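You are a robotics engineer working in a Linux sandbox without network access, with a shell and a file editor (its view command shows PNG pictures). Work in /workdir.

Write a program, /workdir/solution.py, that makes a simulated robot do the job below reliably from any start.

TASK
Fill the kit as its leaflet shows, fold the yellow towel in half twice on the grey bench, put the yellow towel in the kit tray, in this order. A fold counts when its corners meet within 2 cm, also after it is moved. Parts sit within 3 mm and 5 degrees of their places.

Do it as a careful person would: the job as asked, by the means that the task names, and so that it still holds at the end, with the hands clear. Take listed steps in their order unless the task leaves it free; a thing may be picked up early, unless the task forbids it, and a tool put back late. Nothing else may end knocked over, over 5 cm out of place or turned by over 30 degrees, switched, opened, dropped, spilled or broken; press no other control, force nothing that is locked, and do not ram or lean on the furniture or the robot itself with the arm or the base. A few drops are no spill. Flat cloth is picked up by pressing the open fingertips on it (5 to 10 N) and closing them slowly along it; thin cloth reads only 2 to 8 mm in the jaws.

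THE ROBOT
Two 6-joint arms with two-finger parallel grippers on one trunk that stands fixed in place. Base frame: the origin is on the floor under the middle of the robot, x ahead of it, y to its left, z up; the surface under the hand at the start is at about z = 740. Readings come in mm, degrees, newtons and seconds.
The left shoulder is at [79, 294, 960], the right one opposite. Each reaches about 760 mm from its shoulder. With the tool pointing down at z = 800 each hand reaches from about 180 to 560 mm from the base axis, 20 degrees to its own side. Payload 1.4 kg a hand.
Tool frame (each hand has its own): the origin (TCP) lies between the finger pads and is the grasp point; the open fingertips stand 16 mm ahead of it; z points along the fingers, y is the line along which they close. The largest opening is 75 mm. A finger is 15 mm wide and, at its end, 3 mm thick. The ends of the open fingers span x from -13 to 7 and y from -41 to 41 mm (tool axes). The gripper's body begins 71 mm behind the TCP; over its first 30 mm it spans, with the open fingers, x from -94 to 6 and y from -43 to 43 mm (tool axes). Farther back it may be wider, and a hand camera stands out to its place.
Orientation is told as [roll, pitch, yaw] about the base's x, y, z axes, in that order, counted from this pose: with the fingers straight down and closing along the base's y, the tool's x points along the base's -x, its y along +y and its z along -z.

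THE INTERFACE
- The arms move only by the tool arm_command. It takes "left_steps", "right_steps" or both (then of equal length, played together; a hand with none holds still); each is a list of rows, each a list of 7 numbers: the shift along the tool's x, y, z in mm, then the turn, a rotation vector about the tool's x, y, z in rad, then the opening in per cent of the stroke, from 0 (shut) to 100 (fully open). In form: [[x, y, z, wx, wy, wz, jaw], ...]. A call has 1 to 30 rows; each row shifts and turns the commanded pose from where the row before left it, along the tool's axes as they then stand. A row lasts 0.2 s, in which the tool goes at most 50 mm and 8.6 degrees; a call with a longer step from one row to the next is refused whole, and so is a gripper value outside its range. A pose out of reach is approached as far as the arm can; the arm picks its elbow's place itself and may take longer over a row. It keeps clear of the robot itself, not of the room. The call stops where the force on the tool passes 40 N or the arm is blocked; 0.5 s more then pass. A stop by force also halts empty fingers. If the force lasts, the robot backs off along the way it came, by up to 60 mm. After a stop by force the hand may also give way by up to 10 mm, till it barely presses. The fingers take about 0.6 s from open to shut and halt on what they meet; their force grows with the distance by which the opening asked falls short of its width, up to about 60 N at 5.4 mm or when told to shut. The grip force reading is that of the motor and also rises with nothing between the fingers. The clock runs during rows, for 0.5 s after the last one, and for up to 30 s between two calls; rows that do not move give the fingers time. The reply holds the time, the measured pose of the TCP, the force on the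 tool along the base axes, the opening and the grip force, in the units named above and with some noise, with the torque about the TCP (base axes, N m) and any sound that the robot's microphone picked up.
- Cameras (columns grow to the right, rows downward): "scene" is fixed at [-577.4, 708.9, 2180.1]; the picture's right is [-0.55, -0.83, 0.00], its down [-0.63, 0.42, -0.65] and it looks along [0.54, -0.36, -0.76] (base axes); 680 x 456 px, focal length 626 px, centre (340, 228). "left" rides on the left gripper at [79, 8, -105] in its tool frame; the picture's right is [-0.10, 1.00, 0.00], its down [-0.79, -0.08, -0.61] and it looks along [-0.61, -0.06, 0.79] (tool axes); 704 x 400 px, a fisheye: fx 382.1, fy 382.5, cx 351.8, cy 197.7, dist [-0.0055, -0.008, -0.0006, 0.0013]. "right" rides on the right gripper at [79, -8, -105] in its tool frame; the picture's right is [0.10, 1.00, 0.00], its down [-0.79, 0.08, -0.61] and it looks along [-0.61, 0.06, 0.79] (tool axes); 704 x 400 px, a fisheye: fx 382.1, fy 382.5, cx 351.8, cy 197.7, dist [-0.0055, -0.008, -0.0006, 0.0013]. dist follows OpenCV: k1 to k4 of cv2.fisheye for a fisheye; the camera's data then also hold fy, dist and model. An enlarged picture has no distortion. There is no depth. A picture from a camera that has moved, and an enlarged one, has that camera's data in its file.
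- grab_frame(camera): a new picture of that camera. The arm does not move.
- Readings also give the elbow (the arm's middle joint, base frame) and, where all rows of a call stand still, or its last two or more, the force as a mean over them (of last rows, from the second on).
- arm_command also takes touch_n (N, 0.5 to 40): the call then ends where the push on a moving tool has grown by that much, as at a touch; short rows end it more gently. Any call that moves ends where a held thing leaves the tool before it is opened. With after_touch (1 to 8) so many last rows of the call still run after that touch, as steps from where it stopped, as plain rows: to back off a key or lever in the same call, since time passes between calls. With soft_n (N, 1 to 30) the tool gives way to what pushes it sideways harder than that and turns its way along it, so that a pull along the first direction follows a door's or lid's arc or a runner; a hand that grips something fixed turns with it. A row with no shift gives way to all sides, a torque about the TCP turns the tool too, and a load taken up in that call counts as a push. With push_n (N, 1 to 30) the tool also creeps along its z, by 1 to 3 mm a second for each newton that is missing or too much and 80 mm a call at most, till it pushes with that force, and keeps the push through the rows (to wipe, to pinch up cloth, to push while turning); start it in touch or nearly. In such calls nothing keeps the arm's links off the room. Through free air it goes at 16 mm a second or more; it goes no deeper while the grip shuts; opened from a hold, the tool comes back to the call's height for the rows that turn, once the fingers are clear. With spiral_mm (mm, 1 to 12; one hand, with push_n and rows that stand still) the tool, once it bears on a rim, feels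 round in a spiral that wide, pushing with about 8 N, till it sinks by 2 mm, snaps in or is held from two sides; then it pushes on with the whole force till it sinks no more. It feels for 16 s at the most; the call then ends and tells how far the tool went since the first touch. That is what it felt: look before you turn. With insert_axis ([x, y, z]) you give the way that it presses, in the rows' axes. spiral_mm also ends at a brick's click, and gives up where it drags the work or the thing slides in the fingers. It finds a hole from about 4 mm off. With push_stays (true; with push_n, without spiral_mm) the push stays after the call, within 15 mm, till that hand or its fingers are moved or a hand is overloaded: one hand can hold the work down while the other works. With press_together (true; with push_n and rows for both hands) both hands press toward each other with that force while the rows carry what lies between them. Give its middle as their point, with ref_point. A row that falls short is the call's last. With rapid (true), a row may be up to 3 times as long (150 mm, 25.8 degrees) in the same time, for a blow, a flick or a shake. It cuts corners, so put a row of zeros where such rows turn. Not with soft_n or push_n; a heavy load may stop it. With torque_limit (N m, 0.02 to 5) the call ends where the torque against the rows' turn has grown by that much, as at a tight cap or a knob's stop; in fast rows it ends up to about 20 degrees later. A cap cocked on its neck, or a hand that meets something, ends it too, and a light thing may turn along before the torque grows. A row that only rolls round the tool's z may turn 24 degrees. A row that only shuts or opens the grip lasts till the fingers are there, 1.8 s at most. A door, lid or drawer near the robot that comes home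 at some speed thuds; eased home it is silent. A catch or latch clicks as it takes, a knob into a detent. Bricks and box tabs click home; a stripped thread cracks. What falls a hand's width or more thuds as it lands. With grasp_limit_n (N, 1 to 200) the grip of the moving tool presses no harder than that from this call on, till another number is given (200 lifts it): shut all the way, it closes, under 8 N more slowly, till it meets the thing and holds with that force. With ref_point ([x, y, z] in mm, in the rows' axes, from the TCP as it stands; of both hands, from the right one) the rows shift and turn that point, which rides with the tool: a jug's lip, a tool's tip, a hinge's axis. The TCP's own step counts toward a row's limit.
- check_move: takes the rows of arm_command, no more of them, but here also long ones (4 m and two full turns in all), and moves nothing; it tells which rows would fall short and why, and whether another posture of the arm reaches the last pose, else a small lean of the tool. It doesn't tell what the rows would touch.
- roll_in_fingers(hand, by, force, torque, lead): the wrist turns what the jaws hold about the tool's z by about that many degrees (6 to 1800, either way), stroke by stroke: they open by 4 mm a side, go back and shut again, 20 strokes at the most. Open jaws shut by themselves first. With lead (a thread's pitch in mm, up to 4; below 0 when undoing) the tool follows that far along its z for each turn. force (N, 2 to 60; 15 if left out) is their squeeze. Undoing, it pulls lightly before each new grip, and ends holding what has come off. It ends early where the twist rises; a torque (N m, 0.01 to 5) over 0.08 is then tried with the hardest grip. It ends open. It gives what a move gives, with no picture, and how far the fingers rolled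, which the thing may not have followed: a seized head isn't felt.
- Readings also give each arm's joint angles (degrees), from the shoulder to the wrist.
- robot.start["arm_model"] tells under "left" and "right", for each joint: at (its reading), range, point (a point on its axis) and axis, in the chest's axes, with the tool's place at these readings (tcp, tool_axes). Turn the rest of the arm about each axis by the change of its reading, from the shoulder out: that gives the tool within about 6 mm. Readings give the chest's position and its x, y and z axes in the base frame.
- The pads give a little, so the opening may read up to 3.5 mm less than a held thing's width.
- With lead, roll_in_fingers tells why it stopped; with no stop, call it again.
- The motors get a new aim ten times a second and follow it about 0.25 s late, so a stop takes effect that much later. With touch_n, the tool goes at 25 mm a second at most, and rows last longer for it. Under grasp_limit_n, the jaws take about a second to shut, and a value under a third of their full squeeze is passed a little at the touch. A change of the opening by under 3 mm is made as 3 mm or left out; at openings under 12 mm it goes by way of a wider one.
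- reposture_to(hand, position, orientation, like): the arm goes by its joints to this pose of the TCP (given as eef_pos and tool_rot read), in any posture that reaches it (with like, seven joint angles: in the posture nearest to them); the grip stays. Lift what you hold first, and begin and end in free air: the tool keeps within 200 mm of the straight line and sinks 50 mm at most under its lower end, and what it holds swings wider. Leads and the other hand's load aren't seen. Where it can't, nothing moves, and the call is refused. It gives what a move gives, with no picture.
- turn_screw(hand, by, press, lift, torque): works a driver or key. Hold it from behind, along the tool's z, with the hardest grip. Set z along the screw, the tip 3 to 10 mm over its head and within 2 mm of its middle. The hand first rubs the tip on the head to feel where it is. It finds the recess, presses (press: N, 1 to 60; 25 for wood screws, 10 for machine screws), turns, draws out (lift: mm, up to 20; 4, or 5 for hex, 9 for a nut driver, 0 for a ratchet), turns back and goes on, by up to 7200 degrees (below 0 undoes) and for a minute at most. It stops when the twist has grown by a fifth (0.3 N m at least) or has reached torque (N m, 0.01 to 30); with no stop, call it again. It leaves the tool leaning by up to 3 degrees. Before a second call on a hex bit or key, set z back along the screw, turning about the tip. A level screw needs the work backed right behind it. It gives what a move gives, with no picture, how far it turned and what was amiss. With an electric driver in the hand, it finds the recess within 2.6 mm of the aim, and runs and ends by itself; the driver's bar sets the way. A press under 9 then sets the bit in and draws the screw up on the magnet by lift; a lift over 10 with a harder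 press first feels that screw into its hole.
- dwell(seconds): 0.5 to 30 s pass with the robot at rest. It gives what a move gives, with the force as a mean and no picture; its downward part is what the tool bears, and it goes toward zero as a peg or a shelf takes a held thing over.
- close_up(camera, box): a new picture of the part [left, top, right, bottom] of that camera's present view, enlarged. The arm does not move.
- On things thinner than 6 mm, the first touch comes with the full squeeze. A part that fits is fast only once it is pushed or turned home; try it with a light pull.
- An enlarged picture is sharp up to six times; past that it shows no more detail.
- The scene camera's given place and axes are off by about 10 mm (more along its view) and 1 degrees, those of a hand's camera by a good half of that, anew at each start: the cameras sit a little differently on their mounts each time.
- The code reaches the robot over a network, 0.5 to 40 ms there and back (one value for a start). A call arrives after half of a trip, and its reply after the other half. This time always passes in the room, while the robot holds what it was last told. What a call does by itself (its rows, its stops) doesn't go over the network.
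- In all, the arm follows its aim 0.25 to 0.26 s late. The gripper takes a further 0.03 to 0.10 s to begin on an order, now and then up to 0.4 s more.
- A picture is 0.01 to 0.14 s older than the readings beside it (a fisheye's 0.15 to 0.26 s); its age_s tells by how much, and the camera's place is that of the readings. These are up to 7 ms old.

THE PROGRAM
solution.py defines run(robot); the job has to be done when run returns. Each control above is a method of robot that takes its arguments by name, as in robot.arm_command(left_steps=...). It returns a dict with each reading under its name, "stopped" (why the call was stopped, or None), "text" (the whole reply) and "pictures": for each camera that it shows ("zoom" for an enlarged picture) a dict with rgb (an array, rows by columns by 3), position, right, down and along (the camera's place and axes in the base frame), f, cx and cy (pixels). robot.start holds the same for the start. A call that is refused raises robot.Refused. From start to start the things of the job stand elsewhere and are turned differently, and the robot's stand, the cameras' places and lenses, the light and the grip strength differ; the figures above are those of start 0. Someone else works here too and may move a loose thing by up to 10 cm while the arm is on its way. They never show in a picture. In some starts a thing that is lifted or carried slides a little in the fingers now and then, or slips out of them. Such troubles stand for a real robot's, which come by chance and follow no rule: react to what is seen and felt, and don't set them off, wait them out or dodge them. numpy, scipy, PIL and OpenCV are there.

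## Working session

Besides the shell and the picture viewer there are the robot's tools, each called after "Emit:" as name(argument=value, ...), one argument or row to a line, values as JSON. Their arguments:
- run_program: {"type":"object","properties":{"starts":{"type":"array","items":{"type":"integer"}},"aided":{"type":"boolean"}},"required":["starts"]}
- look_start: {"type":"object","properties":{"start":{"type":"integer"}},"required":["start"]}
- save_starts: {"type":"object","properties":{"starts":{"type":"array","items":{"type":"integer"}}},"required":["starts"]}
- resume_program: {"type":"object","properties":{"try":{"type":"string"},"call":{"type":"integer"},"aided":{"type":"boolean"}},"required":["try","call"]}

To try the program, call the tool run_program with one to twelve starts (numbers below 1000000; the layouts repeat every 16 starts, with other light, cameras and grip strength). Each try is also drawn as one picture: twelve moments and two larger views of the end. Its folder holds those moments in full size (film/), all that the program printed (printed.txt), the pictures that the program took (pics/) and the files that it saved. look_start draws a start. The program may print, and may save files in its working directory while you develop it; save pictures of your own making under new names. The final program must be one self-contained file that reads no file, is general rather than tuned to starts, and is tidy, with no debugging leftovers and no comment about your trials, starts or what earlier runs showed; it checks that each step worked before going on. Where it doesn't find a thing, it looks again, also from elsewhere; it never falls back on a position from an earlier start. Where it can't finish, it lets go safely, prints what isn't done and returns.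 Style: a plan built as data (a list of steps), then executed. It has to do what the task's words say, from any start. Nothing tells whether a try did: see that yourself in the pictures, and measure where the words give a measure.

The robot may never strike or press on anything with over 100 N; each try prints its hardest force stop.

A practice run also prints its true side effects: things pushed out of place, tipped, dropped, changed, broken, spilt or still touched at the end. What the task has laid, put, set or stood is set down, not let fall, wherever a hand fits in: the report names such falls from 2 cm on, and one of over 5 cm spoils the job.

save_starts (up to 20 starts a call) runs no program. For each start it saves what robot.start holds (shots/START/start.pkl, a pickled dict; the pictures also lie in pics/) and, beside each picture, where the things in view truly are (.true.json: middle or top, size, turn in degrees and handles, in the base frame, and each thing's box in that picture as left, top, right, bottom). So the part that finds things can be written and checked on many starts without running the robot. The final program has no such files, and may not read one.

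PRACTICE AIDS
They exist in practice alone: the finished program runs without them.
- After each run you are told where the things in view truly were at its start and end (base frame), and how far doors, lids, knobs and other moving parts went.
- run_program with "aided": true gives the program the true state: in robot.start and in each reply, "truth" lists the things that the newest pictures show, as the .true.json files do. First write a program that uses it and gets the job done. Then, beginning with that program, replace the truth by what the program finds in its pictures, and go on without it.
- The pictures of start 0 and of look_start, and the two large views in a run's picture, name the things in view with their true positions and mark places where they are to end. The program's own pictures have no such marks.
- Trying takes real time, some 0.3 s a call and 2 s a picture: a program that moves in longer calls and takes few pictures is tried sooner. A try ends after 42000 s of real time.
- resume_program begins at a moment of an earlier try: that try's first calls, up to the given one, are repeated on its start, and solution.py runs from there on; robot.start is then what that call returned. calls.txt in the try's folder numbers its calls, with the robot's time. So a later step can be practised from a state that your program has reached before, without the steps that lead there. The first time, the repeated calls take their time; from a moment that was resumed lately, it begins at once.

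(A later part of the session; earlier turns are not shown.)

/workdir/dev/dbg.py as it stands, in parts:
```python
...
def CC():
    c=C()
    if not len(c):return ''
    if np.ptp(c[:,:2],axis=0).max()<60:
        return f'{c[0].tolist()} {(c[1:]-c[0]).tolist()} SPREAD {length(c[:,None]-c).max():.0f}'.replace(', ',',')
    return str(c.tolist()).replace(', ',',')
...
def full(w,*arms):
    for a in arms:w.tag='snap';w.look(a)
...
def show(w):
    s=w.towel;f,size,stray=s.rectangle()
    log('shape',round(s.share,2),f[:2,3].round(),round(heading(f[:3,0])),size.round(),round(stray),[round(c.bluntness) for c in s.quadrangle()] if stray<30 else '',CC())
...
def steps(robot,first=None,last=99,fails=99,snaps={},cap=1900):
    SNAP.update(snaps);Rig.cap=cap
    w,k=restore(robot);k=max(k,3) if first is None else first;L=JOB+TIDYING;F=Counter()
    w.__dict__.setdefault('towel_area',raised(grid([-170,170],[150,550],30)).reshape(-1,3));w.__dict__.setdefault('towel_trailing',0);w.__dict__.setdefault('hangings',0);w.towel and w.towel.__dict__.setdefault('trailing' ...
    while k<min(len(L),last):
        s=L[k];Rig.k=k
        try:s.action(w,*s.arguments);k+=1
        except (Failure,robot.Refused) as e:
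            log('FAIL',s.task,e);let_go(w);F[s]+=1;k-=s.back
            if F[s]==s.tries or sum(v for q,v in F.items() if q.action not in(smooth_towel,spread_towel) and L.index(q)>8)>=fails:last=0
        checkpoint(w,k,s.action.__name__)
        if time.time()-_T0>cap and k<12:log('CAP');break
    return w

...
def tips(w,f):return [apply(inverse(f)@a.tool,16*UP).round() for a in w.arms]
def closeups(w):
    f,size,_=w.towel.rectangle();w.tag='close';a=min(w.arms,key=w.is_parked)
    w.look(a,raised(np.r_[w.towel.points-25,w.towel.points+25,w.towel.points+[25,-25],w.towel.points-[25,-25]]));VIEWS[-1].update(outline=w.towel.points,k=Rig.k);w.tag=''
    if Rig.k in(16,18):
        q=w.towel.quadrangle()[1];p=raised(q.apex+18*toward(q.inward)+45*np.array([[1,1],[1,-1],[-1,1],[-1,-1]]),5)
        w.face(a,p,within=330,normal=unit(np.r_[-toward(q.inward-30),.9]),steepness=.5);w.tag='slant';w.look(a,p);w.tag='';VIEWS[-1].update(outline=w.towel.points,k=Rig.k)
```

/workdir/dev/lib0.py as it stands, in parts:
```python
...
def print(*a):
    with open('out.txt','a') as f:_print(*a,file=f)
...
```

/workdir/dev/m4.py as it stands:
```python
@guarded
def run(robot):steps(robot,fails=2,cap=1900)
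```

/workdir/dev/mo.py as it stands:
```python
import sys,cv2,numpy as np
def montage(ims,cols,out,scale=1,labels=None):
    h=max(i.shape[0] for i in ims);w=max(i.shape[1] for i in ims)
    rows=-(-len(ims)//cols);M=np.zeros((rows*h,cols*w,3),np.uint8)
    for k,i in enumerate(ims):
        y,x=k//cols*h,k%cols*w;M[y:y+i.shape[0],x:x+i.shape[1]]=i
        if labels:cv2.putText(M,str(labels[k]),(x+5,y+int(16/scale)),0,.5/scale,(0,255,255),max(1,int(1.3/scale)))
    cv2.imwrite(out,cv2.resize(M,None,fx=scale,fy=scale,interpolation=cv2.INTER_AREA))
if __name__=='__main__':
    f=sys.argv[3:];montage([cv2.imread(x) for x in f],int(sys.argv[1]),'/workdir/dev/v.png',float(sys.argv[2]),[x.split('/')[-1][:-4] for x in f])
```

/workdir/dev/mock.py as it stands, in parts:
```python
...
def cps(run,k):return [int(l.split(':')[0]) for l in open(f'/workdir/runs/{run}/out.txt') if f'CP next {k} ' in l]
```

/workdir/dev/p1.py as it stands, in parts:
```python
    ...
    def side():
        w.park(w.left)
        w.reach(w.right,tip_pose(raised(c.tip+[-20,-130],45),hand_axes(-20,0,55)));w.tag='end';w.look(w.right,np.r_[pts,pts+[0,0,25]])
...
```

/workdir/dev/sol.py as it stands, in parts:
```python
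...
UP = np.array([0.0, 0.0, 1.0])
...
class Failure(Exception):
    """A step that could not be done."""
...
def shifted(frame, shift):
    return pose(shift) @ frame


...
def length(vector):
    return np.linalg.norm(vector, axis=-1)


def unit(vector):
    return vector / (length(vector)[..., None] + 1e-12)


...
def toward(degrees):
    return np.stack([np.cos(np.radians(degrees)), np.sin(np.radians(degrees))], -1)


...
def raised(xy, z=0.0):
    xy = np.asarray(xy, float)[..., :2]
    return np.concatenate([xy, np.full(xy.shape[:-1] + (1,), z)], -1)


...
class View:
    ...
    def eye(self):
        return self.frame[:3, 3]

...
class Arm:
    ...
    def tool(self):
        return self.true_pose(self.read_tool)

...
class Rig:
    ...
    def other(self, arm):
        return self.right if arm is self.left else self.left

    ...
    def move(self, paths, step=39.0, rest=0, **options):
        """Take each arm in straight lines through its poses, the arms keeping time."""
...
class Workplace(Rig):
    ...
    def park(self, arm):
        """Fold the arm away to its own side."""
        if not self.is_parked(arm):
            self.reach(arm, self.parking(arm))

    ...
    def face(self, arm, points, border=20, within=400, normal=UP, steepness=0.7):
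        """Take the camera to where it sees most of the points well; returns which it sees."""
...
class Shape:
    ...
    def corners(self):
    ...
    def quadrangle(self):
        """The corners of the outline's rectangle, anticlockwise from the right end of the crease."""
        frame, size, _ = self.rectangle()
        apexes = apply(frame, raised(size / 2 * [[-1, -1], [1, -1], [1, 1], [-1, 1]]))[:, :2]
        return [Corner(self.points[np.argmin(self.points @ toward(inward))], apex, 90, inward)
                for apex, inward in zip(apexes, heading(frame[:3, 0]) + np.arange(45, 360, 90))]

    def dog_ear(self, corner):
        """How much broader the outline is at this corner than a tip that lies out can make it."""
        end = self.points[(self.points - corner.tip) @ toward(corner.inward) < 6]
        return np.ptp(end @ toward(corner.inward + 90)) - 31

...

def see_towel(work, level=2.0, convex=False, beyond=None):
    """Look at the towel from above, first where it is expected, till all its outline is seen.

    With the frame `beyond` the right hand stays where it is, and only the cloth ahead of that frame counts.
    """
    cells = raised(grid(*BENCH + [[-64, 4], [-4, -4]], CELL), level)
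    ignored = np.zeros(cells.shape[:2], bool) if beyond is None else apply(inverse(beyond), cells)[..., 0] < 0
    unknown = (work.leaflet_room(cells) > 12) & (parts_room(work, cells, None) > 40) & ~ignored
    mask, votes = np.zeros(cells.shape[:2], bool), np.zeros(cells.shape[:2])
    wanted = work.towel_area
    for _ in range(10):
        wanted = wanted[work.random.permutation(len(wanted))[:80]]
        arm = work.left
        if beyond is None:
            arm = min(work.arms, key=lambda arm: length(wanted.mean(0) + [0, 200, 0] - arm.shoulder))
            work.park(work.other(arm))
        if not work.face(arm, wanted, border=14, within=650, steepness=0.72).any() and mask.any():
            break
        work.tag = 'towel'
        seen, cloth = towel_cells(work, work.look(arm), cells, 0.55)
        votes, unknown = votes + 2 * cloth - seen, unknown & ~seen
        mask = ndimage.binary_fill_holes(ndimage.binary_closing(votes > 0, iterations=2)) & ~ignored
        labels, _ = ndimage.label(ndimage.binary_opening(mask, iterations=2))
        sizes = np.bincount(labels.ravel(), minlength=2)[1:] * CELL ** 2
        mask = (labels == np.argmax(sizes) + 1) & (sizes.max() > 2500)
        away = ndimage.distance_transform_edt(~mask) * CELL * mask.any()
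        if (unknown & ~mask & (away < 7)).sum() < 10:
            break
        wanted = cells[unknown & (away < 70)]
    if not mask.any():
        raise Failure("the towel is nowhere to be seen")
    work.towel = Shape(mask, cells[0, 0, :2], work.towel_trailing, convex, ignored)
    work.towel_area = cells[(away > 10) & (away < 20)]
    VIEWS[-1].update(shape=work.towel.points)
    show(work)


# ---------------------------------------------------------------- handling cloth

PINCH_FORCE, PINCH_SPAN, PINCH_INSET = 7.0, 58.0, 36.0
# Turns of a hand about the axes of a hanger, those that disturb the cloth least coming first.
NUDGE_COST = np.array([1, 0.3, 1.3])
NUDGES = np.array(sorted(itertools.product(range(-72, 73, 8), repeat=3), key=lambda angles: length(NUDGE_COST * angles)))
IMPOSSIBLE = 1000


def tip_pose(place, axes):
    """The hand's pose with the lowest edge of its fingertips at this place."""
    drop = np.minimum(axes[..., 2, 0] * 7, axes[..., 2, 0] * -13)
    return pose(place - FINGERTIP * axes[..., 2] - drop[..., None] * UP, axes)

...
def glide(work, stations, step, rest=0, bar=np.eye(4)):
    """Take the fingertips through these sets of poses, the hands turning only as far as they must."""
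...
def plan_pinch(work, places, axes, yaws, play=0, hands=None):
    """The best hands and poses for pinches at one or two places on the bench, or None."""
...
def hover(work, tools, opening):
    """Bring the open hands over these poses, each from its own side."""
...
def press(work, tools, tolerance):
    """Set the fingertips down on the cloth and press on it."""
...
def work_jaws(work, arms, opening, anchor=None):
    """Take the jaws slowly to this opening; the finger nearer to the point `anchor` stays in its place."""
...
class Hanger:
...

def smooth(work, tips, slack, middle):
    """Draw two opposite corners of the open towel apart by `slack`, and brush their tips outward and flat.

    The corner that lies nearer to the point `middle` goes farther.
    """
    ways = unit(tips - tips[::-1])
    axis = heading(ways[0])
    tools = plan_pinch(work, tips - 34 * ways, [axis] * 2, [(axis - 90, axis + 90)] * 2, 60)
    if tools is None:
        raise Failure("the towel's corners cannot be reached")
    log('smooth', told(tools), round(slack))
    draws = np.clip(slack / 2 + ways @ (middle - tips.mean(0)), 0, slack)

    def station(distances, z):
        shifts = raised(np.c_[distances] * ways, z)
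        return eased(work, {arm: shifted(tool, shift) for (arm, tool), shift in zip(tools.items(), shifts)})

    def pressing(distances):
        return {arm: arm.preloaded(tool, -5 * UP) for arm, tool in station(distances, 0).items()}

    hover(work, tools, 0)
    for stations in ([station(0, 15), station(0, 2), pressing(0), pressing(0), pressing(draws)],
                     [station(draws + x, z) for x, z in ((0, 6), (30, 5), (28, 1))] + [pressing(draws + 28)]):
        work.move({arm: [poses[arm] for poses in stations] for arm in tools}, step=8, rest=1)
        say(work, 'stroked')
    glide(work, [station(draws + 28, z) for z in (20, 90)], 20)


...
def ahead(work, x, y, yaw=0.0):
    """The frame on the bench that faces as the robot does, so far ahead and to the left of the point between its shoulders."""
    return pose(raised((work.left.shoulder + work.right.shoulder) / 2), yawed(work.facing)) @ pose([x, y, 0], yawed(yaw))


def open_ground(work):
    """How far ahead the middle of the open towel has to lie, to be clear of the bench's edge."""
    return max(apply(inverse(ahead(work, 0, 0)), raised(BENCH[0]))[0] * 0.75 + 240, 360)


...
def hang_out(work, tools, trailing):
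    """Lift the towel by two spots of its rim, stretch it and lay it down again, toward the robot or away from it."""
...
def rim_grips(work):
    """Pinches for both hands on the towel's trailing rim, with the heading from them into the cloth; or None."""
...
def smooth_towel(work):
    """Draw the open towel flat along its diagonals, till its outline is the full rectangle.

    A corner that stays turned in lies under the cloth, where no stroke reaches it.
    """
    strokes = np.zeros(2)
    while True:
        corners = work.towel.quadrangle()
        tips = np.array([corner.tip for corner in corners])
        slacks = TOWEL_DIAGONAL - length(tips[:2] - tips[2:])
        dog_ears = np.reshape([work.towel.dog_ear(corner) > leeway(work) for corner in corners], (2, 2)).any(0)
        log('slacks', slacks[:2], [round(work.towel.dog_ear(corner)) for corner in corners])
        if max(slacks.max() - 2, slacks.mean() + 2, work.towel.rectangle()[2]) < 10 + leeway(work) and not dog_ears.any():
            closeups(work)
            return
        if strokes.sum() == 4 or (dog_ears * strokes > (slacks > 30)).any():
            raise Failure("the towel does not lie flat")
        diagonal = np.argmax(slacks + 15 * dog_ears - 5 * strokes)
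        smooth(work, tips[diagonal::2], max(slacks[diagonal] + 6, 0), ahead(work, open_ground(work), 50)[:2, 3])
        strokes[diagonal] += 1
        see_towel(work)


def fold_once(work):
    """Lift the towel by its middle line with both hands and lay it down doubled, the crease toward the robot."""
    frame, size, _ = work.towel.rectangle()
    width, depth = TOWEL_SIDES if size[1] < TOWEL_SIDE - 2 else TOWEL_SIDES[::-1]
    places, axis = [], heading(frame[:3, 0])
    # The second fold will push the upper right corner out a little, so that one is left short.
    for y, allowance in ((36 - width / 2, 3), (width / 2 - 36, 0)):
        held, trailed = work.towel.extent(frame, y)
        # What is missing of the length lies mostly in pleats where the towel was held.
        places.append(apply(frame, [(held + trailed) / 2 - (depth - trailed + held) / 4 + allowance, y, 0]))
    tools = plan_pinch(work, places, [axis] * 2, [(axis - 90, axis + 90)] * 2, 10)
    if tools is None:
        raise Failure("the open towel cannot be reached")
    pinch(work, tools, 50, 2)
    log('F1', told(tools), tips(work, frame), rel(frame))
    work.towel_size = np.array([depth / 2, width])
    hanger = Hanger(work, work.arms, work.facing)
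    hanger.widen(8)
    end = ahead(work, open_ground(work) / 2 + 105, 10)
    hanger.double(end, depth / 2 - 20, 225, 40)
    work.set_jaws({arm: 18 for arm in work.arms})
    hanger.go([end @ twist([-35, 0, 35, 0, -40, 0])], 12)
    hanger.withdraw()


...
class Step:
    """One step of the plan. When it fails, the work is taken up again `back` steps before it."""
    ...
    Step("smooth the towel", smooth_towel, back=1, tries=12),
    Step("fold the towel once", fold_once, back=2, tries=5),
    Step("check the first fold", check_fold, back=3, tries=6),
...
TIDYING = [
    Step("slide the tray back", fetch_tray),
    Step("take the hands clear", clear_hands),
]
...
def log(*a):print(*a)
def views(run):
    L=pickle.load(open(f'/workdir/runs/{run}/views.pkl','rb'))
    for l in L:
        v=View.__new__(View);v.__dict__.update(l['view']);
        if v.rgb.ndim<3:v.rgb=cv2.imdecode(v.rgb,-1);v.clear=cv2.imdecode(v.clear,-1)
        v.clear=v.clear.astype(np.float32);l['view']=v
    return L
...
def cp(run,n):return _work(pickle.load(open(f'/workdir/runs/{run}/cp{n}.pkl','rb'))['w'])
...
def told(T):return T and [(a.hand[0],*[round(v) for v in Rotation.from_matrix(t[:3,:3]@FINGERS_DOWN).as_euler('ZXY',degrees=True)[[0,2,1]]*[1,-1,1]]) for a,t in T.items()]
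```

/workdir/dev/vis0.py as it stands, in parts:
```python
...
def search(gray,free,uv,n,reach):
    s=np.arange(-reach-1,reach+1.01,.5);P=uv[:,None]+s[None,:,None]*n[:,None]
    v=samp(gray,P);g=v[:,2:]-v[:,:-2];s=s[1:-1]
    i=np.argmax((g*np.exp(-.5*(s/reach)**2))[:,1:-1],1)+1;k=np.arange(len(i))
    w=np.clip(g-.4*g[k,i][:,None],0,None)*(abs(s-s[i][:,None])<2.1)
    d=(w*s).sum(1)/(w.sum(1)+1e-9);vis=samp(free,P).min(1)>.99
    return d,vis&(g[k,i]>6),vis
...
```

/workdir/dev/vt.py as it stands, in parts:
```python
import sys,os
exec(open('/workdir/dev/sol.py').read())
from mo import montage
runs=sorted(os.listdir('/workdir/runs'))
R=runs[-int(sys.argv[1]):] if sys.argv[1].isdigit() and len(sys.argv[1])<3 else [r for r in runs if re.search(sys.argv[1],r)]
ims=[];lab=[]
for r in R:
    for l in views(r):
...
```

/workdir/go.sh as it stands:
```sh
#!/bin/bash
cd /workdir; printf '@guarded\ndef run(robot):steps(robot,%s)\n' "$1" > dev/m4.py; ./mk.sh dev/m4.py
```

```bash
cd /workdir; cut -c1-220 runs/163_start0/out.txt | grep -v "STOP\|touch\| bar \|taut\|release" ; cd dev && python3 vt.py ^163 snap 4 0.6
```

```text
498: uncurl 12 42 14 ['l', 30, 0, 0, 'r', 30, 12, 0] [-102. 255. 126. -143.]
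503: brush 42.0/0.1N z6 42.0/0.1N z6 [[-180,-76,1],[128,-147,1],[202,180,5],[-103,252,5]]
509: press [0.9 1.1 -1.4] [0.8 -1.5 -1.1]
509: down 42.0/0.1N z1 42.0/0.0N z2 [[-180,-76,1],[128,-147,1],[202,180,5],[-103,252,1]]
511: arch 14.2/0.0N z2 12.1/0.1N z2 [[-179,-74,1],[117,-124,1],[201,177,5],[-93,234,1]]
513: flat 41.8/0.0N z2 41.5/0.0N z2 [[-179,-74,1],[125,-141,1],[201,177,6],[-104,247,1]]
515: up 41.8/0.1N z39 41.6/0.2N z40 [[-179,-74,1],[123,-145,1],[201,177,6],[-104,247,9]]
516: uncurl 12 42 4 ['l', 30, 0, 0, 'r', 30, 12, 0] [-102. 255. 126. -143.]
521: brush 41.8/0.1N z6 42.1/0.0N z6 [[-179,-74,1],[124,-145,1],[201,177,6],[-104,251,4]]
527: press [1.3 2.5 -1.3] [0.9 -2.1 -1.3]
527: down 41.6/0.1N z1 42.1/0.1N z2 [[-179,-74,1],[124,-145,1],[201,177,6],[-105,250,1]]
529: arch 4.3/0.0N z1 3.4/1.1N z3 [[-178,-73,1],[109,-119,1],[198,174,6],[-89,227,1]]
531: flat 42.4/0.0N z2 42.1/0.0N z2 [[-178,-73,1],[121,-142,0],[198,174,6],[-102,249,0]]
533: up 42.5/0.0N z39 42.2/0.0N z40 [[-178,-73,1],[124,-146,1],[198,174,6],[-103,248,10]]
534: uncurl 10 34 4 ['l', 30, 0, 0, 'r', 30, 12, 0] [-102. 255. 126. -143.]
539: brush 33.5/0.0N z5 33.7/0.0N z7 [[-178,-73,1],[125,-146,1],[198,174,6],[-105,253,3]]
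545: press [-0.4 1.7 -1.5] [1.2 -2.1 -1.3]
545: down 33.5/0.1N z2 33.7/0.1N z2 [[-178,-73,1],[125,-146,1],[198,174,6],[-105,253,1]]
547: arch 4.3/0.1N z2 3.4/4.0N z3 [[-179,-73,1],[113,-126,1],[197,172,6],[-95,233,1]]
549: flat 34.4/0.0N z1 33.5/0.1N z2 [[-179,-73,1],[121,-141,0],[197,172,6],[-104,249,0]]
551: up 34.4/0.1N z39 33.5/0.1N z41 [[-179,-73,1],[122,-147,1],[197,172,6],[-103,249,1]]
552: uncurl 12 52 4 ['l', 30, 0, 0, 'r', 30, 12, 0] [-102. 255. 126. -143.]
557: brush 52.2/0.1N z5 51.8/0.1N z6 [[-179,-73,1],[124,-154,2],[197,171,6],[-103,250,1]]
562: press [1.5 2.1 -1.1] [1.2 -2.6 -1.1]
562: down 52.1/0.1N z1 51.8/0.1N z2 [[-179,-73,1],[124,-152,3],[197,171,6],[-103,250,1]]
564: arch 3.4/0.9N z1 3.8/8.1N z3 [[-179,-75,1],[106,-113,1],[197,167,6],[-86,216,1]]
566: flat 52.1/0.1N z1 51.4/0.1N z2 [[-179,-74,1],[119,-145,2],[197,167,5],[-102,247,0]]
568: up 52.3/0.1N z39 51.5/0.0N z40 [[-179,-74,1],[117,-153,3],[197,167,5],[-104,249,1]]
569: uncurl 12 42 4 ['l', -56, 27, 0, 'r', 124, 0, 0] [203. 184. -179. -72.]
574: brush 41.8/0.1N z7 41.6/0.0N z7 [[-179,-74,1],[117,-153,3],[199,168,6],[-104,249,2]]
579: press [0.8 -0.3 -0.5] [1.2 1.8 -1.]
579: down 41.8/0.1N z3 41.6/0.0N z1 [[-179,-75,1],[117,-153,3],[200,167,7],[-104,249,2]]
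581: arch 3.6/0.0N z4 3.7/0.0N z1 [[-180,-77,1],[123,-147,3],[183,166,1],[-98,246,2]]
583: flat 42.1/0.1N z3 42.4/0.0N z1 [[-179,-72,0],[123,-147,3],[193,172,3],[-98,246,2]]
585: up 42.1/0.1N z47 42.4/0.0N z41 [[-180,-78,1],[123,-147,3],[197,174,6],[-98,246,2]]
597: shape 0.97 [13. 49.] 166 [310. 330.] 4 [2, 5, 2, 5] [[-180,-78,1],[123,-147,3],[197,174,6],[-98,246,2]]
598: real time 622
```

View /workdir/dev/v.png

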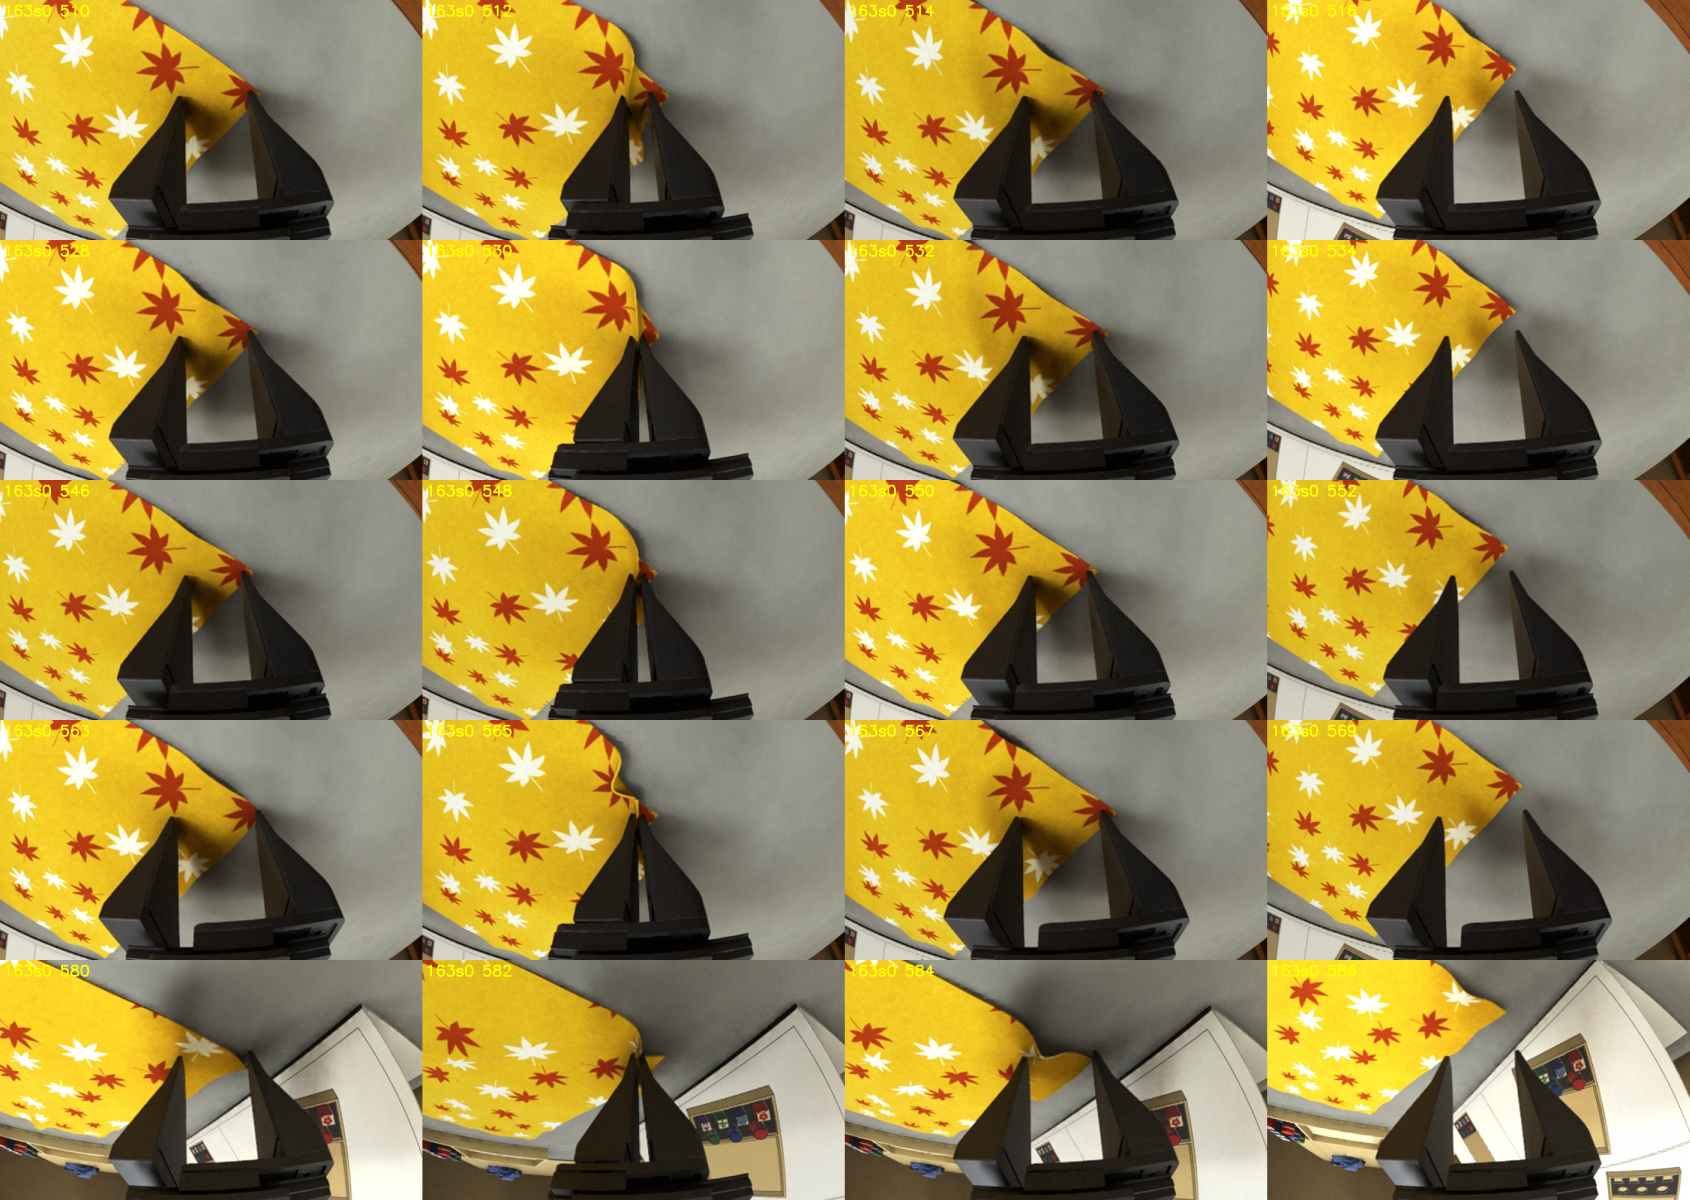

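```bash
cd /workdir && cat src/c_cell.py; cd dev; python3 - <<'E'
exec(open('/workdir/dev/sol.py').read())
for r in ('159_start14','159_start7','162_start0'):
    print(r,[(l['n'],l['hand'][0],l['view'].eye.round().astype(int).tolist()) for l in views(r) if l['tag']=='towel'][-16:-5])
E
```

```text
# ---------------------------------------------------------------- the workplace

BENCH = np.array([[-200.0, -440.0], [420.0, 800.0]])
LEAFLET_LEAN, LEAFLET_HEIGHT = 30.0, 275.0


class Workplace(Rig):
    """The robot together with what it knows of the bench."""

    def __init__(self, robot):
        super().__init__(robot)
        self.tray = np.eye(4)
        self.leaflet = None
        self.orders = []
        self.parts = {}
        self.filled = set()
        self.towel = None
        self.towel_size = None
        self.towel_trailing = 0.0
        self.hangings = 0
        self.towel_area = raised(grid([-170, 170], [150, 550], 30)).reshape(-1, 3)
        self.random = np.random.default_rng(0)

    @property
    def taken(self):
        return [order.place for order in self.filled]

    @property
    def facing(self):
        return heading(self.right.stand[:3, 0])

    def expect_towel(self, frame, low, high):
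        self.towel_trailing = heading(frame[:3, 0])
        self.towel_area = apply(frame, raised(grid(low, high, 30))).reshape(-1, 3)

    def leaflet_room(self, points):
        """Distance of points from the leaflet; till it is found, from all the space behind the tray."""
        if self.leaflet is None:
            return TRAY_HALF[0] + 0.25 * points[..., 2] - points[..., 0]
        foot, half_width = self.leaflet
        x, y, z = np.moveaxis(apply(inverse(foot), points), -1, 0)
        lean = np.radians(LEAFLET_LEAN)
        return outside(z * np.sin(lean) - x * np.cos(lean), abs(y) - half_width, z - LEAFLET_HEIGHT)

    def tray_room(self, points):
        x, y, z = np.moveaxis(apply(inverse(self.tray), points), -1, 0)
        beyond = outside(abs(x) - TRAY_HALF[0], abs(y) - TRAY_HALF[1])
        walls = np.minimum(abs(beyond + TRAY_WALL / 2), abs(x - FOAM_END - TRAY_WALL / 2)) - TRAY_WALL / 2
        return np.min([outside(beyond, z - TRAY_FLOOR), outside(beyond, x - FOAM_END, z - FOAM_TOP),
                       outside(np.maximum(beyond, walls), z - TRAY_RIM)], 0)

    def drawn_in(self, arm, bearing, z=200.0):
        return pose(raised(arm.shoulder[:2] + 300 * toward(bearing), z), hand_axes(bearing))

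    def route(self, arm, goal, floor):
        """A way to the pose through free air above `floor`, with the hand drawn in if need be."""
        first, last = (at_height(tool, max(tool[2, 3], floor)) for tool in (arm.tool, goal))
        bearings = [arm.bearing(tool[:3, 3]) for tool in (first, last)]
        near, far = (self.drawn_in(arm, bearing, floor + 20) for bearing in bearings)
        high = [self.drawn_in(arm, bearing) for bearing in bearings]
        routes, other = [], self.other(arm)
        for detour in ([], [near], [far], high[:1], high[1:], high):
            path = arm.joint_path([first, *detour, last])
            path[:, 2, 3] = np.maximum(path[:, 2, 3], floor)
            room = np.min([self.leaflet_room(apply_each(path, arm.outline(arm.width))).min(1) - 45,
                           arm.body_room(path) - 5, arms_apart((arm, path), (other, other.tool[None]))[:, 0] - 25], 0)
            routes.append((np.maximum(-room, 0).max() + 4 * len(routes), [first, *path, goal]))
        return min(routes, key=lambda route: route[0])[1]

    def swing(self, arm, goal, floor=110.0):
        """Go to a pose through free air; returns whether the hand got there."""
        for extra in (0, 0, 50):
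            self.move({arm: self.route(arm, goal, floor + extra)}, rest=2)
            if gap(arm.tool, goal)[0] < 14:
                return True
            log('RESYNC', gap(arm.tool, goal))
            arm.forget_command()
        return False

    def reach(self, arm, goal, floor=110.0):
        if not self.swing(arm, goal, floor):
            raise Failure(f"the {arm.hand} hand did not get where it was sent")

    def outward(self, arm, tool, distance):
        """The pose shifted to the arm's own side."""
        return shifted(tool, distance * unit(arm.shoulder - self.other(arm).shoulder))

    def parking(self, arm):
        return self.drawn_in(arm, self.facing + (65 if arm is self.left else -65), 220)

    def is_parked(self, arm):
        return gap(arm.tool, self.parking(arm))[0] < 40

    def park(self, arm):
        """Fold the arm away to its own side."""
        if not self.is_parked(arm):
            self.reach(arm, self.parking(arm))

    def lookouts(self, arm, count=30000):
        """A random choice of tool poses in free air from which the camera can look round."""
        bearing = np.radians(self.random.uniform(-110, 110, count))
        reach, z = self.random.uniform(170, 620, count), self.random.uniform(110, 400, count)
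        places = np.c_[arm.pivot[:2] + reach[:, None] * toward(np.degrees(bearing)), BENCH_HEIGHT + z]
        wrists = self.random.uniform([-65, -45, -110], [20, 45, 110], (count, 3))
        axes = turn(bearing[:, None] * UP) @ Rotation.from_euler("YXZ", wrists, degrees=True).as_matrix()
        tools = arm.stand @ pose(places, axes @ FINGERS_DOWN)
        tools = tools[arm.slack(tools) > 5]
        points = apply_each(tools, arm.outline(arm.width))
        free = (points[..., 2] > 90) & (self.leaflet_room(points) > 45)
        tools, other = tools[free.all(1) & (arm.body_room(tools) > 35)], self.other(arm)
        return tools[arms_apart((arm, tools), (other, other.tool[None]))[:, 0] > 50]

    @staticmethod
    def in_sight(arm, tools, points, border=12):
        """For each tool pose, which of the points its camera would have in plain view."""
        lens = arm.lens
        lens.frame, lens.clear = arm.mount, np.ones_like(lens.clear)
        for hull in gripper_hulls(arm.width):
            lens.hide(hull, border + 8)
        pixels = lens.pixels(apply_each(inverse(tools @ arm.mount), points))
        inside = ((pixels > border) & (pixels < lens.size - border)).all(-1)
        columns, rows = np.moveaxis(np.clip(pixels, 0, lens.size - 1).astype(int), -1, 0)
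        return inside & (lens.clear[rows, columns] > 0)

    def face(self, arm, points, border=20, within=400, normal=UP, steepness=0.7):
        """Take the camera to where it sees most of the points well; returns which it sees."""
        tools = self.lookouts(arm)
        sight = (tools @ arm.mount)[:, None, :3, 3] - points
        squareness = unit(sight) @ normal
        seen = self.in_sight(arm, tools, points, border) & (length(sight) < within) & (squareness > steepness)
        effort = length(arm.angles_for(tools) - arm.angles_for(arm.tool))
        best = np.argmax((seen * (1 + squareness)).mean(1) - 0.02 * effort)
        if seen[best].any():
            self.swing(arm, tools[best])
            self.call("dwell", seconds=0.5)
        return seen[best]

    def survey(self, arm, points, most, **wishes):
        """Pictures that between them show the points."""
        for _ in range(most):
            seen = self.face(arm, points, **wishes)
            if seen.any():
                yield self.look(arm)
            if seen.all() or not seen.any():
                return
            points = points[~seen]


def find_tray(work):
    """Look round for the tray, and found the bench frame on it."""
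    work.set_jaws({arm: 0 for arm in work.arms})
    work.park(work.left)
    arm = work.right
    for reach, bearing in itertools.product((260, 350), (30, -10, 55, -45)):
        place = raised(arm.shoulder[:2] + reach * toward(bearing), 230)
        work.move({arm: arm.joint_path([arm.tool, pose(place, hand_axes(bearing - 25))])}, rest=2)
        view = work.look(arm)
        tray = search_tray(view)
        if tray is not None:
            arm.calibrate([(view.read_frame, inverse(tray) @ view.frame)])
            work.left.rough_stand = arm.rough_stand
            work.left.set_errors(work.left.errors)
            return
    raise Failure("the kit tray is nowhere to be seen")


def foam_marks(work):
    return apply(work.tray, raised(grid([-160, -108], [-52, 108], 27), FOAM_TOP)).reshape(-1, 3)


def calibrate_arm(work, hand, wanted=10):
    """Learn the arm's errors by looking at the tray from many postures."""
    arm, other = work.arms if hand == "left" else work.arms[::-1]
    work.park(other)
    marks = foam_marks(work)
    sightings, visited = [], [arm.angles_for(arm.tool)]
    for _ in range(3 * wanted):
        tools = work.lookouts(arm)
        sight = (tools @ arm.mount)[:, :3, 3] - marks.mean(0)
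        tools = tools[(length(sight) < 400) & (unit(sight)[:, 2] > 0.7)]
        tools = tools[np.argsort(-work.in_sight(arm, tools, marks, 20).mean(1), kind="stable")[:60]]
        angles = arm.angles_for(tools)
        novelty = length((angles[:, None] - visited) * [2, 1, 1, 1, 1.5, 0.7]).min(1)
        visited.append(angles[np.argmax(novelty)])
        work.swing(arm, tools[np.argmax(novelty)])
        view = work.look(arm)
        tray = track_tray(view, work.tray, (14, 9, 6, 4, 3, 2, 2)) if sightings else None
        tray = search_tray(view) if tray is None else tray
        if tray is None:
            log('cal lost')
            continue
        sightings.append((view.read_frame, work.tray @ inverse(tray) @ view.frame))
        misfit = arm.calibrate(sightings)
        if misfit.max() > 4:
            log('cal pop', hand, len(sightings), misfit.round(1))
            sightings.pop(int(np.argmax(misfit)))
            arm.calibrate(sightings)
        if len(sightings) == wanted:
            log('cal', hand, misfit.round(1))
            arm.calibrated = True
            return
    raise Failure(f"the {hand} arm could not be calibrated on the tray")


def refind_tray(work, arm):
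    """Look where the tray stands now."""
    for shift in ([0, 0, 0], [0, -90, 0], [0, 90, 0], [90, 0, 0]):
        work.face(arm, foam_marks(work) + shift, border=50, within=450)
        view = work.look(arm)
        tray = track_tray(view, work.tray, (12, 8, 5, 3, 2, 2), work.taken)
        tray = search_tray(view, work.taken) if tray is None else tray
        if tray is not None:
            log('refind', tray[:3, 3], heading(tray[:3, 0]))
            work.tray = levelled(tray)
            return
    raise Failure("the kit tray was lost from sight")
159_start14 [(295, 'l', [-99, -30, 391]), (309, 'l', [-92, 206, 492]), (313, 'l', [-72, 269, 409]), (316, 'l', [129, 277, 368]), (342, 'l', [118, 246, 458]), (362, 'l', [-255, 160, 435]), (365, 'l', [-146, 77, 410]), (388, 'l', [14, 23, 448]), (403, 'r', [-7, -267, 453]), (412, 'r', [68, -322, 450]), (422, 'r', [29, -232, 441])]
159_start7 [(222, 'l', [-220, 316, 455]), (241, 'l', [-36, 330, 478]), (244, 'l', [-11, 369, 488]), (268, 'l', [-220, -48, 484]), (297, 'l', [-218, 194, 473]), (312, 'l', [-210, 125, 493]), (315, 'l', [-284, -4, 510]), (326, 'l', [-96, 68, 484]), (329, 'l', [20, 221, 481]), (343, 'l', [71, 289, 468])]
162_start0 [(467, 'l', [27, 248, 309]), (478, 'l', [-64, 274, 453]), (481, 'l', [37, 222, 441]), (493, 'l', [47, 96, 471]), (496, 'l', [-10, 236, 394]), (516, 'l', [-98, 173, 403]), (519, 'l', [-167, 15, 455]), (523, 'l', [-52, 37, 427]), (542, 'l', [-151, -87, 446]), (545, 'l', [-28, 83, 467]), (549, 'l', [-156, 268, 444])]
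```

```bash
cd /workdir && ./ed <<'EOF'
g=F('g')
g.rep('''def see_towel(work, level=2.0, convex=False, beyond=None):''','''def see_towel(work, level=2.0, convex=False, beyond=None, side=None):''')
g.rep('''only the cloth ahead of that frame counts.
''','''only the cloth ahead of that frame counts.
    With an arm as `side`, that arm looks aslant from its own side.
''')
g.rep('''        arm = work.left
        if beyond is None:
            arm = min(work.arms, key=lambda arm: length(wanted.mean(0) + [0, 200, 0] - arm.shoulder))
            work.park(work.other(arm))
        if not work.face(arm, wanted, border=14, within=650, steepness=0.72).any() and mask.any():
''','''        arm = work.left
        if beyond is None:
            arm = side or min(work.arms, key=lambda arm: length(wanted.mean(0) + [0, 200, 0] - arm.shoulder))
            work.park(work.other(arm))
        normal = unit(UP + 0.6 * unit(arm.shoulder - work.other(arm).shoulder)) if side else UP
        if not work.face(arm, wanted, 14, 650, normal, 0.72).any() and mask.any():
''')
g.rep('''    show(work)
''','''    show(work)


def tip_heights(work):
    """How high the tip of each corner of the open towel stands, told by its shift between looks from both sides."""
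    shape, places, slants = work.towel, [], []
    for arm in work.arms[::-1]:
        see_towel(work, side=arm)
        eye = (arm.tool @ arm.mount)[:3, 3]
        places.append([corner.tip for corner in work.towel.quadrangle()])
        slants.append((places[-1] - eye[:2]) / eye[2])
    work.towel, parallax = shape, np.subtract(*slants)
    heights = (np.subtract(*places) * parallax).sum(1) / np.maximum(length(parallax), 0.7) ** 2
    log('heights', heights - np.sort(heights)[1], length(parallax), [c.apex.round() for c in shape.quadrangle()][:2], CC())
    return heights - np.sort(heights)[1]
''')
h=F('h')
h.rep('''def smooth(work, tips, slack, middle):''','''def smooth(work, corners, slack, middle):''')
h.rep('''    ways = unit(tips - tips[::-1])
    axis =''','''    tips = np.array([corner.tip for corner in corners])
    ways = unit(tips - tips[::-1])
    axis =''')
h.rep('''0, slack)

''','''0, slack)
    ends = draws + [44 if work.towel.dog_ear(corner) > 0 else 28 for corner in corners]

''')
h.rep('''[station(draws + x, z) for x, z in ((0, 6), (30, 5), (28, 1))] + [pressing(draws + 28)]):''','''[station(draws, 6), station(ends + 2, 5), station(ends, 1), pressing(ends)]):''')
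h.rep('''    glide(work, [station(draws + 28, z) for z in (20, 90)], 20)
''','''    glide(work, [station(ends, z) for z in (20, 90)], 20)


def uncurl(work, corner, span):
    """Brush a curled tip down and crease it the other way by a pinch of this span, so that it stays down."""
    way, narrow = raised(toward(corner.inward)), 10
    place = raised(corner.apex) + (span + 5) * way
    tools = plan_pinch(work, [place], [corner.inward], [(corner.inward - 90, corner.inward + 90)], 30)
    if tools is None:
        raise Failure("the towel's corners cannot be reached")
    log('uncurl', span, told(tools), corner.apex)
    hover(work, tools, narrow)
    work.move({arm: [shifted(tool, 7 * UP)] for arm, tool in tools.items()}, step=20, rest=1)
    work_jaws(work, tools, span, place + 100 * way)
    press(work, {arm: shifted(tool, (narrow - span) / 2 * way) for arm, tool in tools.items()}, 2)
    for opening in (4, span + 5):
        full(work, *tools)
        work_jaws(work, tools, opening, place + 100 * way)
    work.move({arm: [shifted(arm.tool, 50 * UP)] for arm in tools}, step=10)
''')
i=F('i')
i.rep('''    A corner that stays turned in lies under the cloth, where no stroke reaches it.
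''','''    A corner that stays turned in lies under the cloth, where no stroke reaches it; then the towel is turned over.
''')
i.sub('''        if strokes.sum() == 4 or''','''        strokes[diagonal] += 1''','''        diagonal = np.argmax(slacks + 15 * dog_ears - 5 * strokes)
        if strokes[diagonal] == (2 if dog_ears[diagonal] else 3) or strokes.sum() == 5:
            grips = dog_ears[diagonal] and slacks[diagonal] < 40 and rim_grips(work)
            if grips:
                log('FLIP')
                hang_out(work, grips[0], grips[1] + 180)
            raise Failure("the towel does not lie flat")
        smooth(work, corners[diagonal::2], max(slacks[diagonal] + 6, 0), ahead(work, open_ground(work), 50)[:2, 3])
''')
i.rep('''def fold_once(work):''','''def uncurl_corners(work):
    """See that no corner of the flat towel stands up, since it would be tucked under in folding."""
    for span in (34, 30, 40):
        heights = zip(work.towel.quadrangle(), tip_heights(work))
        curled = [corner for corner, height in heights if height > 7]
        if not curled:
            return
        for corner in curled:
            uncurl(work, corner, span)
        see_towel(work)
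        smooth_towel(work)


def fold_once(work):''')
j=F('j')
j.sub('''    Step("fold the towel once"''',''']
TIDYING''','''    Step("lay the towel's corners down", uncurl_corners, back=2, tries=8),
    Step("fold the towel once", fold_once, back=3, tries=5),
    Step("check the first fold", check_fold, back=4, tries=6),
    Step("raise a ridge across the doubled towel", raise_ridge, back=1, tries=5),
    Step("fold the towel again", fold_again, back=6, tries=5),
    Step("check the second fold", check_stack, back=7, tries=6),
    Step("put the towel in the tray", stow_towel, back=8, tries=6),
    Step("check the towel in the tray", check_tray, back=9, tries=4),
''')
EOF
echo "echo \"def CC():return ''\" >> dev/sol.py" >> mk.sh
sed -i 's/if Rig.k in(16,18)/if Rig.k in(17,19)/; s/and k<12:log/and k<13:log/' dev/dbg.py
cat sm.py; cat dev/mock.py; cat fl.sh
```

```text
import sys,os,re
R=[r for r in sorted(os.listdir('/workdir/runs')) if re.search(sys.argv[1],r)]
for r in R:
    o=[];k=3
    for l in open(f'/workdir/runs/{r}/out.txt'):
        w=l.split()
        if 'CP next' in l:k=int(w[3])
        elif ' shape ' in l:
            m=re.search(r'\] -?\d+ \[(\S+?)\.? (\S+?)\.?\] (\d+)',l);s=f'{m[1]}x{m[2]}/{m[3]}'
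            if k==10:o.append(w[2][1:] if w[2][0]=='0' else w[2])
            elif k==11:o.append('S'+s)
            else:
                e=re.search(r'SPREAD (\d+)',l);c=re.search(r'(\[\[.*\]\])$',l.strip())
                if c and not e:
                    import numpy as np
                    c=np.array(eval(c[1]));d=np.linalg.norm(c[:,None]-c,axis=-1)+np.eye(4)*999;e=[0,'%d,%d'%(d.min(),d.min(1).max())]
                if k not in(14,18):o.append({13:"F1",14:"R",16:"F2",19:"TRAY"}.get(k,str(k))+f'@{w[0][:-1]}({s} e{e[1] if e else ""})')
        elif w[1:2]==['trail']:o.append('T')
        elif w[1:2]==['pinch'] and re.search(r', 0\.[0-9]( |$)',l.strip()):o.append('x')
        elif w[1:2]==['unfold']:o.append('U')
        elif w[1:2]==['taut']:o.append('H%d'%float(w[3]))
        elif 'FAIL' in l:o.append('<<'+w[0]+' '.join(w[-6:])+'>>')
        elif 'REACH' in l:o.append('R'+('b' if 'body' in l else 'a' if 'other arm' in l else ''))
        elif 'STOP' in l and 'left the tool' not in l:o.append('STOP@'+w[0])
        elif 'real time' in l:o.append('t'+w[-1])
        elif 'Error' in l:o.append(l.strip())
    print(r,' '.join(o))
exec(open('/workdir/dev/sol.py').read())
SETTLE=[];PATH=[]
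def _play(self,rows,**k):
    for a,v in rows.items():
        a.jaw=v[-1,6]*STROKE/100;a.read_tool=a.forward_kinematics(a.inverse_kinematics(a.command)-a.lead);a.width=max(a.jaw,4.4*(k.get('grasp_limit_n')!=200));a.squeeze=9*(a.jaw<1)
Rig.play=_play
def full(*a):pass
closeups=mark=show=full
def see_towel(*a,**k):pass
def tips(w,f):return [apply(inverse(f)@a.tool,16*UP).round() for a in w.arms]
def cps(run,k):return [int(l.split(':')[0]) for l in open(f'/workdir/runs/{run}/out.txt') if f'CP next {k} ' in l]
#!/bin/bash
# fold logs of runs matching $1, from step $2 up to step $3
cd /workdir; for r in $(ls runs | grep -E "$1"); do echo "== $r"; awk -v a=${2:-11} -v b=${3:-19} '/CP next/{k=$4;next} (k>=a&&k<=b)||k==""' runs/$r/out.txt | grep -v -E " hold |seated|plan seats| take |refind|'jar'| down 1 |left the tool${4:+|$4}" | sed 's/\.\([] ,]\)/\1/g; s/ ,/,/g; s/, /,/g; s/lying end/LE/' | cut -c1-${5:-150}; done
```

```bash
cd /workdir && python3 - <<'E'
s=open('sm.py').read()
s=s.replace("elif k==11:o.append('S'+s)","elif k==11:o.append('S'+s)\n            elif k==12:pass")
s=s.replace('if k not in(14,18):o.append({13:"F1",14:"R",16:"F2",19:"TRAY"}','if k not in(15,18):o.append({14:"F1",17:"F2",19:"TRAY"}')
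s=s.replace("elif w[1:2]==['unfold']:o.append('U')","elif w[1:2]==['uncurl']:o.append('U')\n        elif w[1:2]==['FLIP']:o.append('FLIP')\n        elif w[1:2]==['heights']:o.append('h%.0f/%s'%(max(map(float,re.search(r'\\[(.*?)\\]',l)[1].split())),max([int(z) for z in re.findall(r',(-?\\d+)\\]',l)],default='')))")
open('sm.py','w').write(s)
E
sed -i 's/b=${3:-19}/b=${3:-20}/' fl.sh
./go.sh 'fails=3,cap=2400' && cd dev && cat > t1.py <<'E'
exec(open('mock.py').read())
for r in ('159_start14','159_start7','159_start15','159_start4'):
    w=cp(r,cps(r,12)[0])
    for c in w.towel.quadrangle():uncurl(w,c,34)
    smooth(w,w.towel.quadrangle()[::2],20,np.zeros(2))
    w.call=lambda *a,**k:0
    for arm in w.arms[::-1]:
        w.park(w.other(arm));n=unit(UP + 0.6 * unit(arm.shoulder - w.other(arm).shoulder))
        s=w.face(arm,w.towel_area[::40],14,650,n,.72);print(arm.hand,s.mean(),(arm.tool@arm.mount)[:3,3],w.towel.points.mean(0))
    uncurl_corners(w)
E
python3 t1.py
```

```text
uncurl 34 [('l', -53, 42, 0)] [194.1 243.6]
press [ 49.2 -21.9  10.2]
uncurl 34 [('l', 37, 0, 0)] [-117.6  288.2]
press [0.7 6.9 8.5]
uncurl 34 [('l', -53, 0, 0)] [-165.2  -44.3]
press [ 6.6  0.9 19.9]
uncurl 34 [('r', 37, 12, 0)] [146.5 -88.9]
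press [22.5  5.4 22.3]
smooth [('l', -51, 42, 0), ('r', 129, 0, 0)] 20
right 0.8227848101265823 [  51.8 -190.9  429.8] [13.6 98.1]
left 0.9113924050632911 [-87.3 399.6 396.6] [13.6 98.1]
heights [0. 0. 0. 0.] [2.7 2.7 2.5 2.5] [array([194., 244.]), array([-118.,  288.])] 
uncurl 34 [('l', -42, 6, 0)] [-150.6 -115.8]
press [14.7  3.1 22. ]
uncurl 34 [('r', 48, 36, 0)] [179.5 -95.9]
press [54.4 15.9 17.4]
uncurl 34 [('l', -42, 27, 0)] [160.8 214.7]
press [ 40.9 -14.5  20.1]
uncurl 34 [('l', 48, 0, 0)] [-169.3  194.8]
press [-1.2  9.3  9.2]
smooth [('r', -43, 0, 0), ('l', -43, 27, 0)] 20
right 0.8 [ -29.3 -355.2  202. ] [ 5.5 49. ]
left 0.8666666666666667 [ -1.4 425.9 177.6] [ 5.5 49. ]
heights [0. 0. 0. 0.] [4.5 4.3 3.5 3.8] [array([-151., -116.]), array([180., -96.])] 
uncurl 34 [('l', -40, 15, 0)] [127.8 344. ]
press [ 24.7 -10.7  23.3]
uncurl 34 [('l', 50, 0, 0)] [-182.9  318.3]
press [-1.3  8.4  7.9]
uncurl 34 [('l', -40, 3, 0)] [-155.5  -11.9]
press [10.4  3.1 22.6]
uncurl 34 [('r', 50, 30, 0)] [155.2  13.9]
press [46.7 14.2 20.3]
smooth [('l', -38, 18, 0), ('r', -38, 0, 0)] 20
right 0.7894736842105263 [  47.9 -223.   201.8] [-14.4 167.7]
left 0.8026315789473685 [ -7.4 411.7 464.9] [-14.4 167.7]
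heights [0. 0. 0. 0.] [2.8 2.6 2.3 2.5] [array([128., 344.]), array([-183.,  318.])] 
uncurl 34 [('l', -40, 0, 0)] [-94.4 -13.4]
press [ 6.2  3.5 21.8]
uncurl 34 [('r', 50, 21, 0)] [215.   12.3]
press [34.1 11.  21.6]
uncurl 34 [('l', -40, 6, 0)] [187.7 341.9]
press [13.1 -7.5 22.8]
uncurl 34 [('l', 50, 0, 0)] [-121.8  316.3]
press [-2.1  7.9  6.1]
smooth [('r', -38, 0, 0), ('l', -38, 6, 0)] 20
right 0.8157894736842105 [-112.7  -75.4  391.8] [ 47.9 165.5]
left 0.8421052631578947 [-146.6  413.7  358.9] [ 47.9 165.5]
heights [0. 0. 0. 0.] [2.5 2.5 2.6 2.6] [array([-94., -13.]), array([215.,  12.])] 
```

```bash
cd /workdir && ./ed <<'EOF'
g=F('g')
g.rep('''        normal = unit(UP + 0.6 * unit(arm.shoulder - work.other(arm).shoulder)) if side else UP
        if not work.face(arm, wanted, 14, 650, normal, 0.72).any() and mask.any():
''','''        if not work.face(arm, wanted, border=14, within=650, steepness=0.64 if side else 0.72, aslant=bool(side)).any() and mask.any():
''')
c=F('c')
c.rep('normal=UP, steepness=0.7):\n        """Take the camera to where it sees most of the points well; returns which it sees."""','normal=UP, steepness=0.7, aslant=False):\n        """Take the camera to where it sees most of the points, squarely or aslant from its own side; returns which it sees."""')
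c.rep('''        best = np.argmax((seen * (1 + squareness)).mean(1) - 0.02 * effort)
''','''        slant = unit(sight) @ unit(arm.shoulder - self.other(arm).shoulder)
        best = np.argmax((seen * (1 + squareness + aslant * slant)).mean(1) - 0.02 * effort)
''')
EOF
./go.sh 'fails=3,cap=2400' && cd dev && sed -i 's/14,650,n,.72)/14,650,UP,.64,True)/' t1.py && python3 t1.py | grep "^left\|^right"
```

```text
right 0.8227848101265823 [  51.8 -190.9  429.8] [13.6 98.1]
left 0.7848101265822784 [-87.3 399.6 396.6] [13.6 98.1]
right 0.64 [ 123.1 -263.2  421.1] [ 5.5 49. ]
left 0.8 [-35.2 295.3 444.5] [ 5.5 49. ]
right 0.7236842105263158 [   0.9 -108.9  440.1] [-14.4 167.7]
left 0.8026315789473685 [ -7.4 411.7 464.9] [-14.4 167.7]
right 0.8026315789473685 [-112.7  -75.4  391.8] [ 47.9 165.5]
left 0.7894736842105263 [-105.   453.8  416.4] [ 47.9 165.5]
```

Emit:
run_program(
  starts=[16,17,19,20,21,22,23,24,25,26,29,30],
  aided=true,
)

```text
start 16: the simulator could not run this start; take another

start 17: the simulator could not run this start; take another

start 19: the simulator could not run this start; take another

start 20: the simulator could not run this start; take another

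start 21: the simulator could not run this start; take another

start 22: the simulator could not run this start; take another

start 23: the simulator could not run this start; take another

start 24: the simulator could not run this start; take another

start 25: the simulator could not run this start; take another

start 26: the simulator could not run this start; take another

start 29: the simulator could not run this start; take another

start 30: the simulator could not run this start; take another
```

```bash
cd /workdir && python3 sm.py ^164
```

```text
(no output)
```

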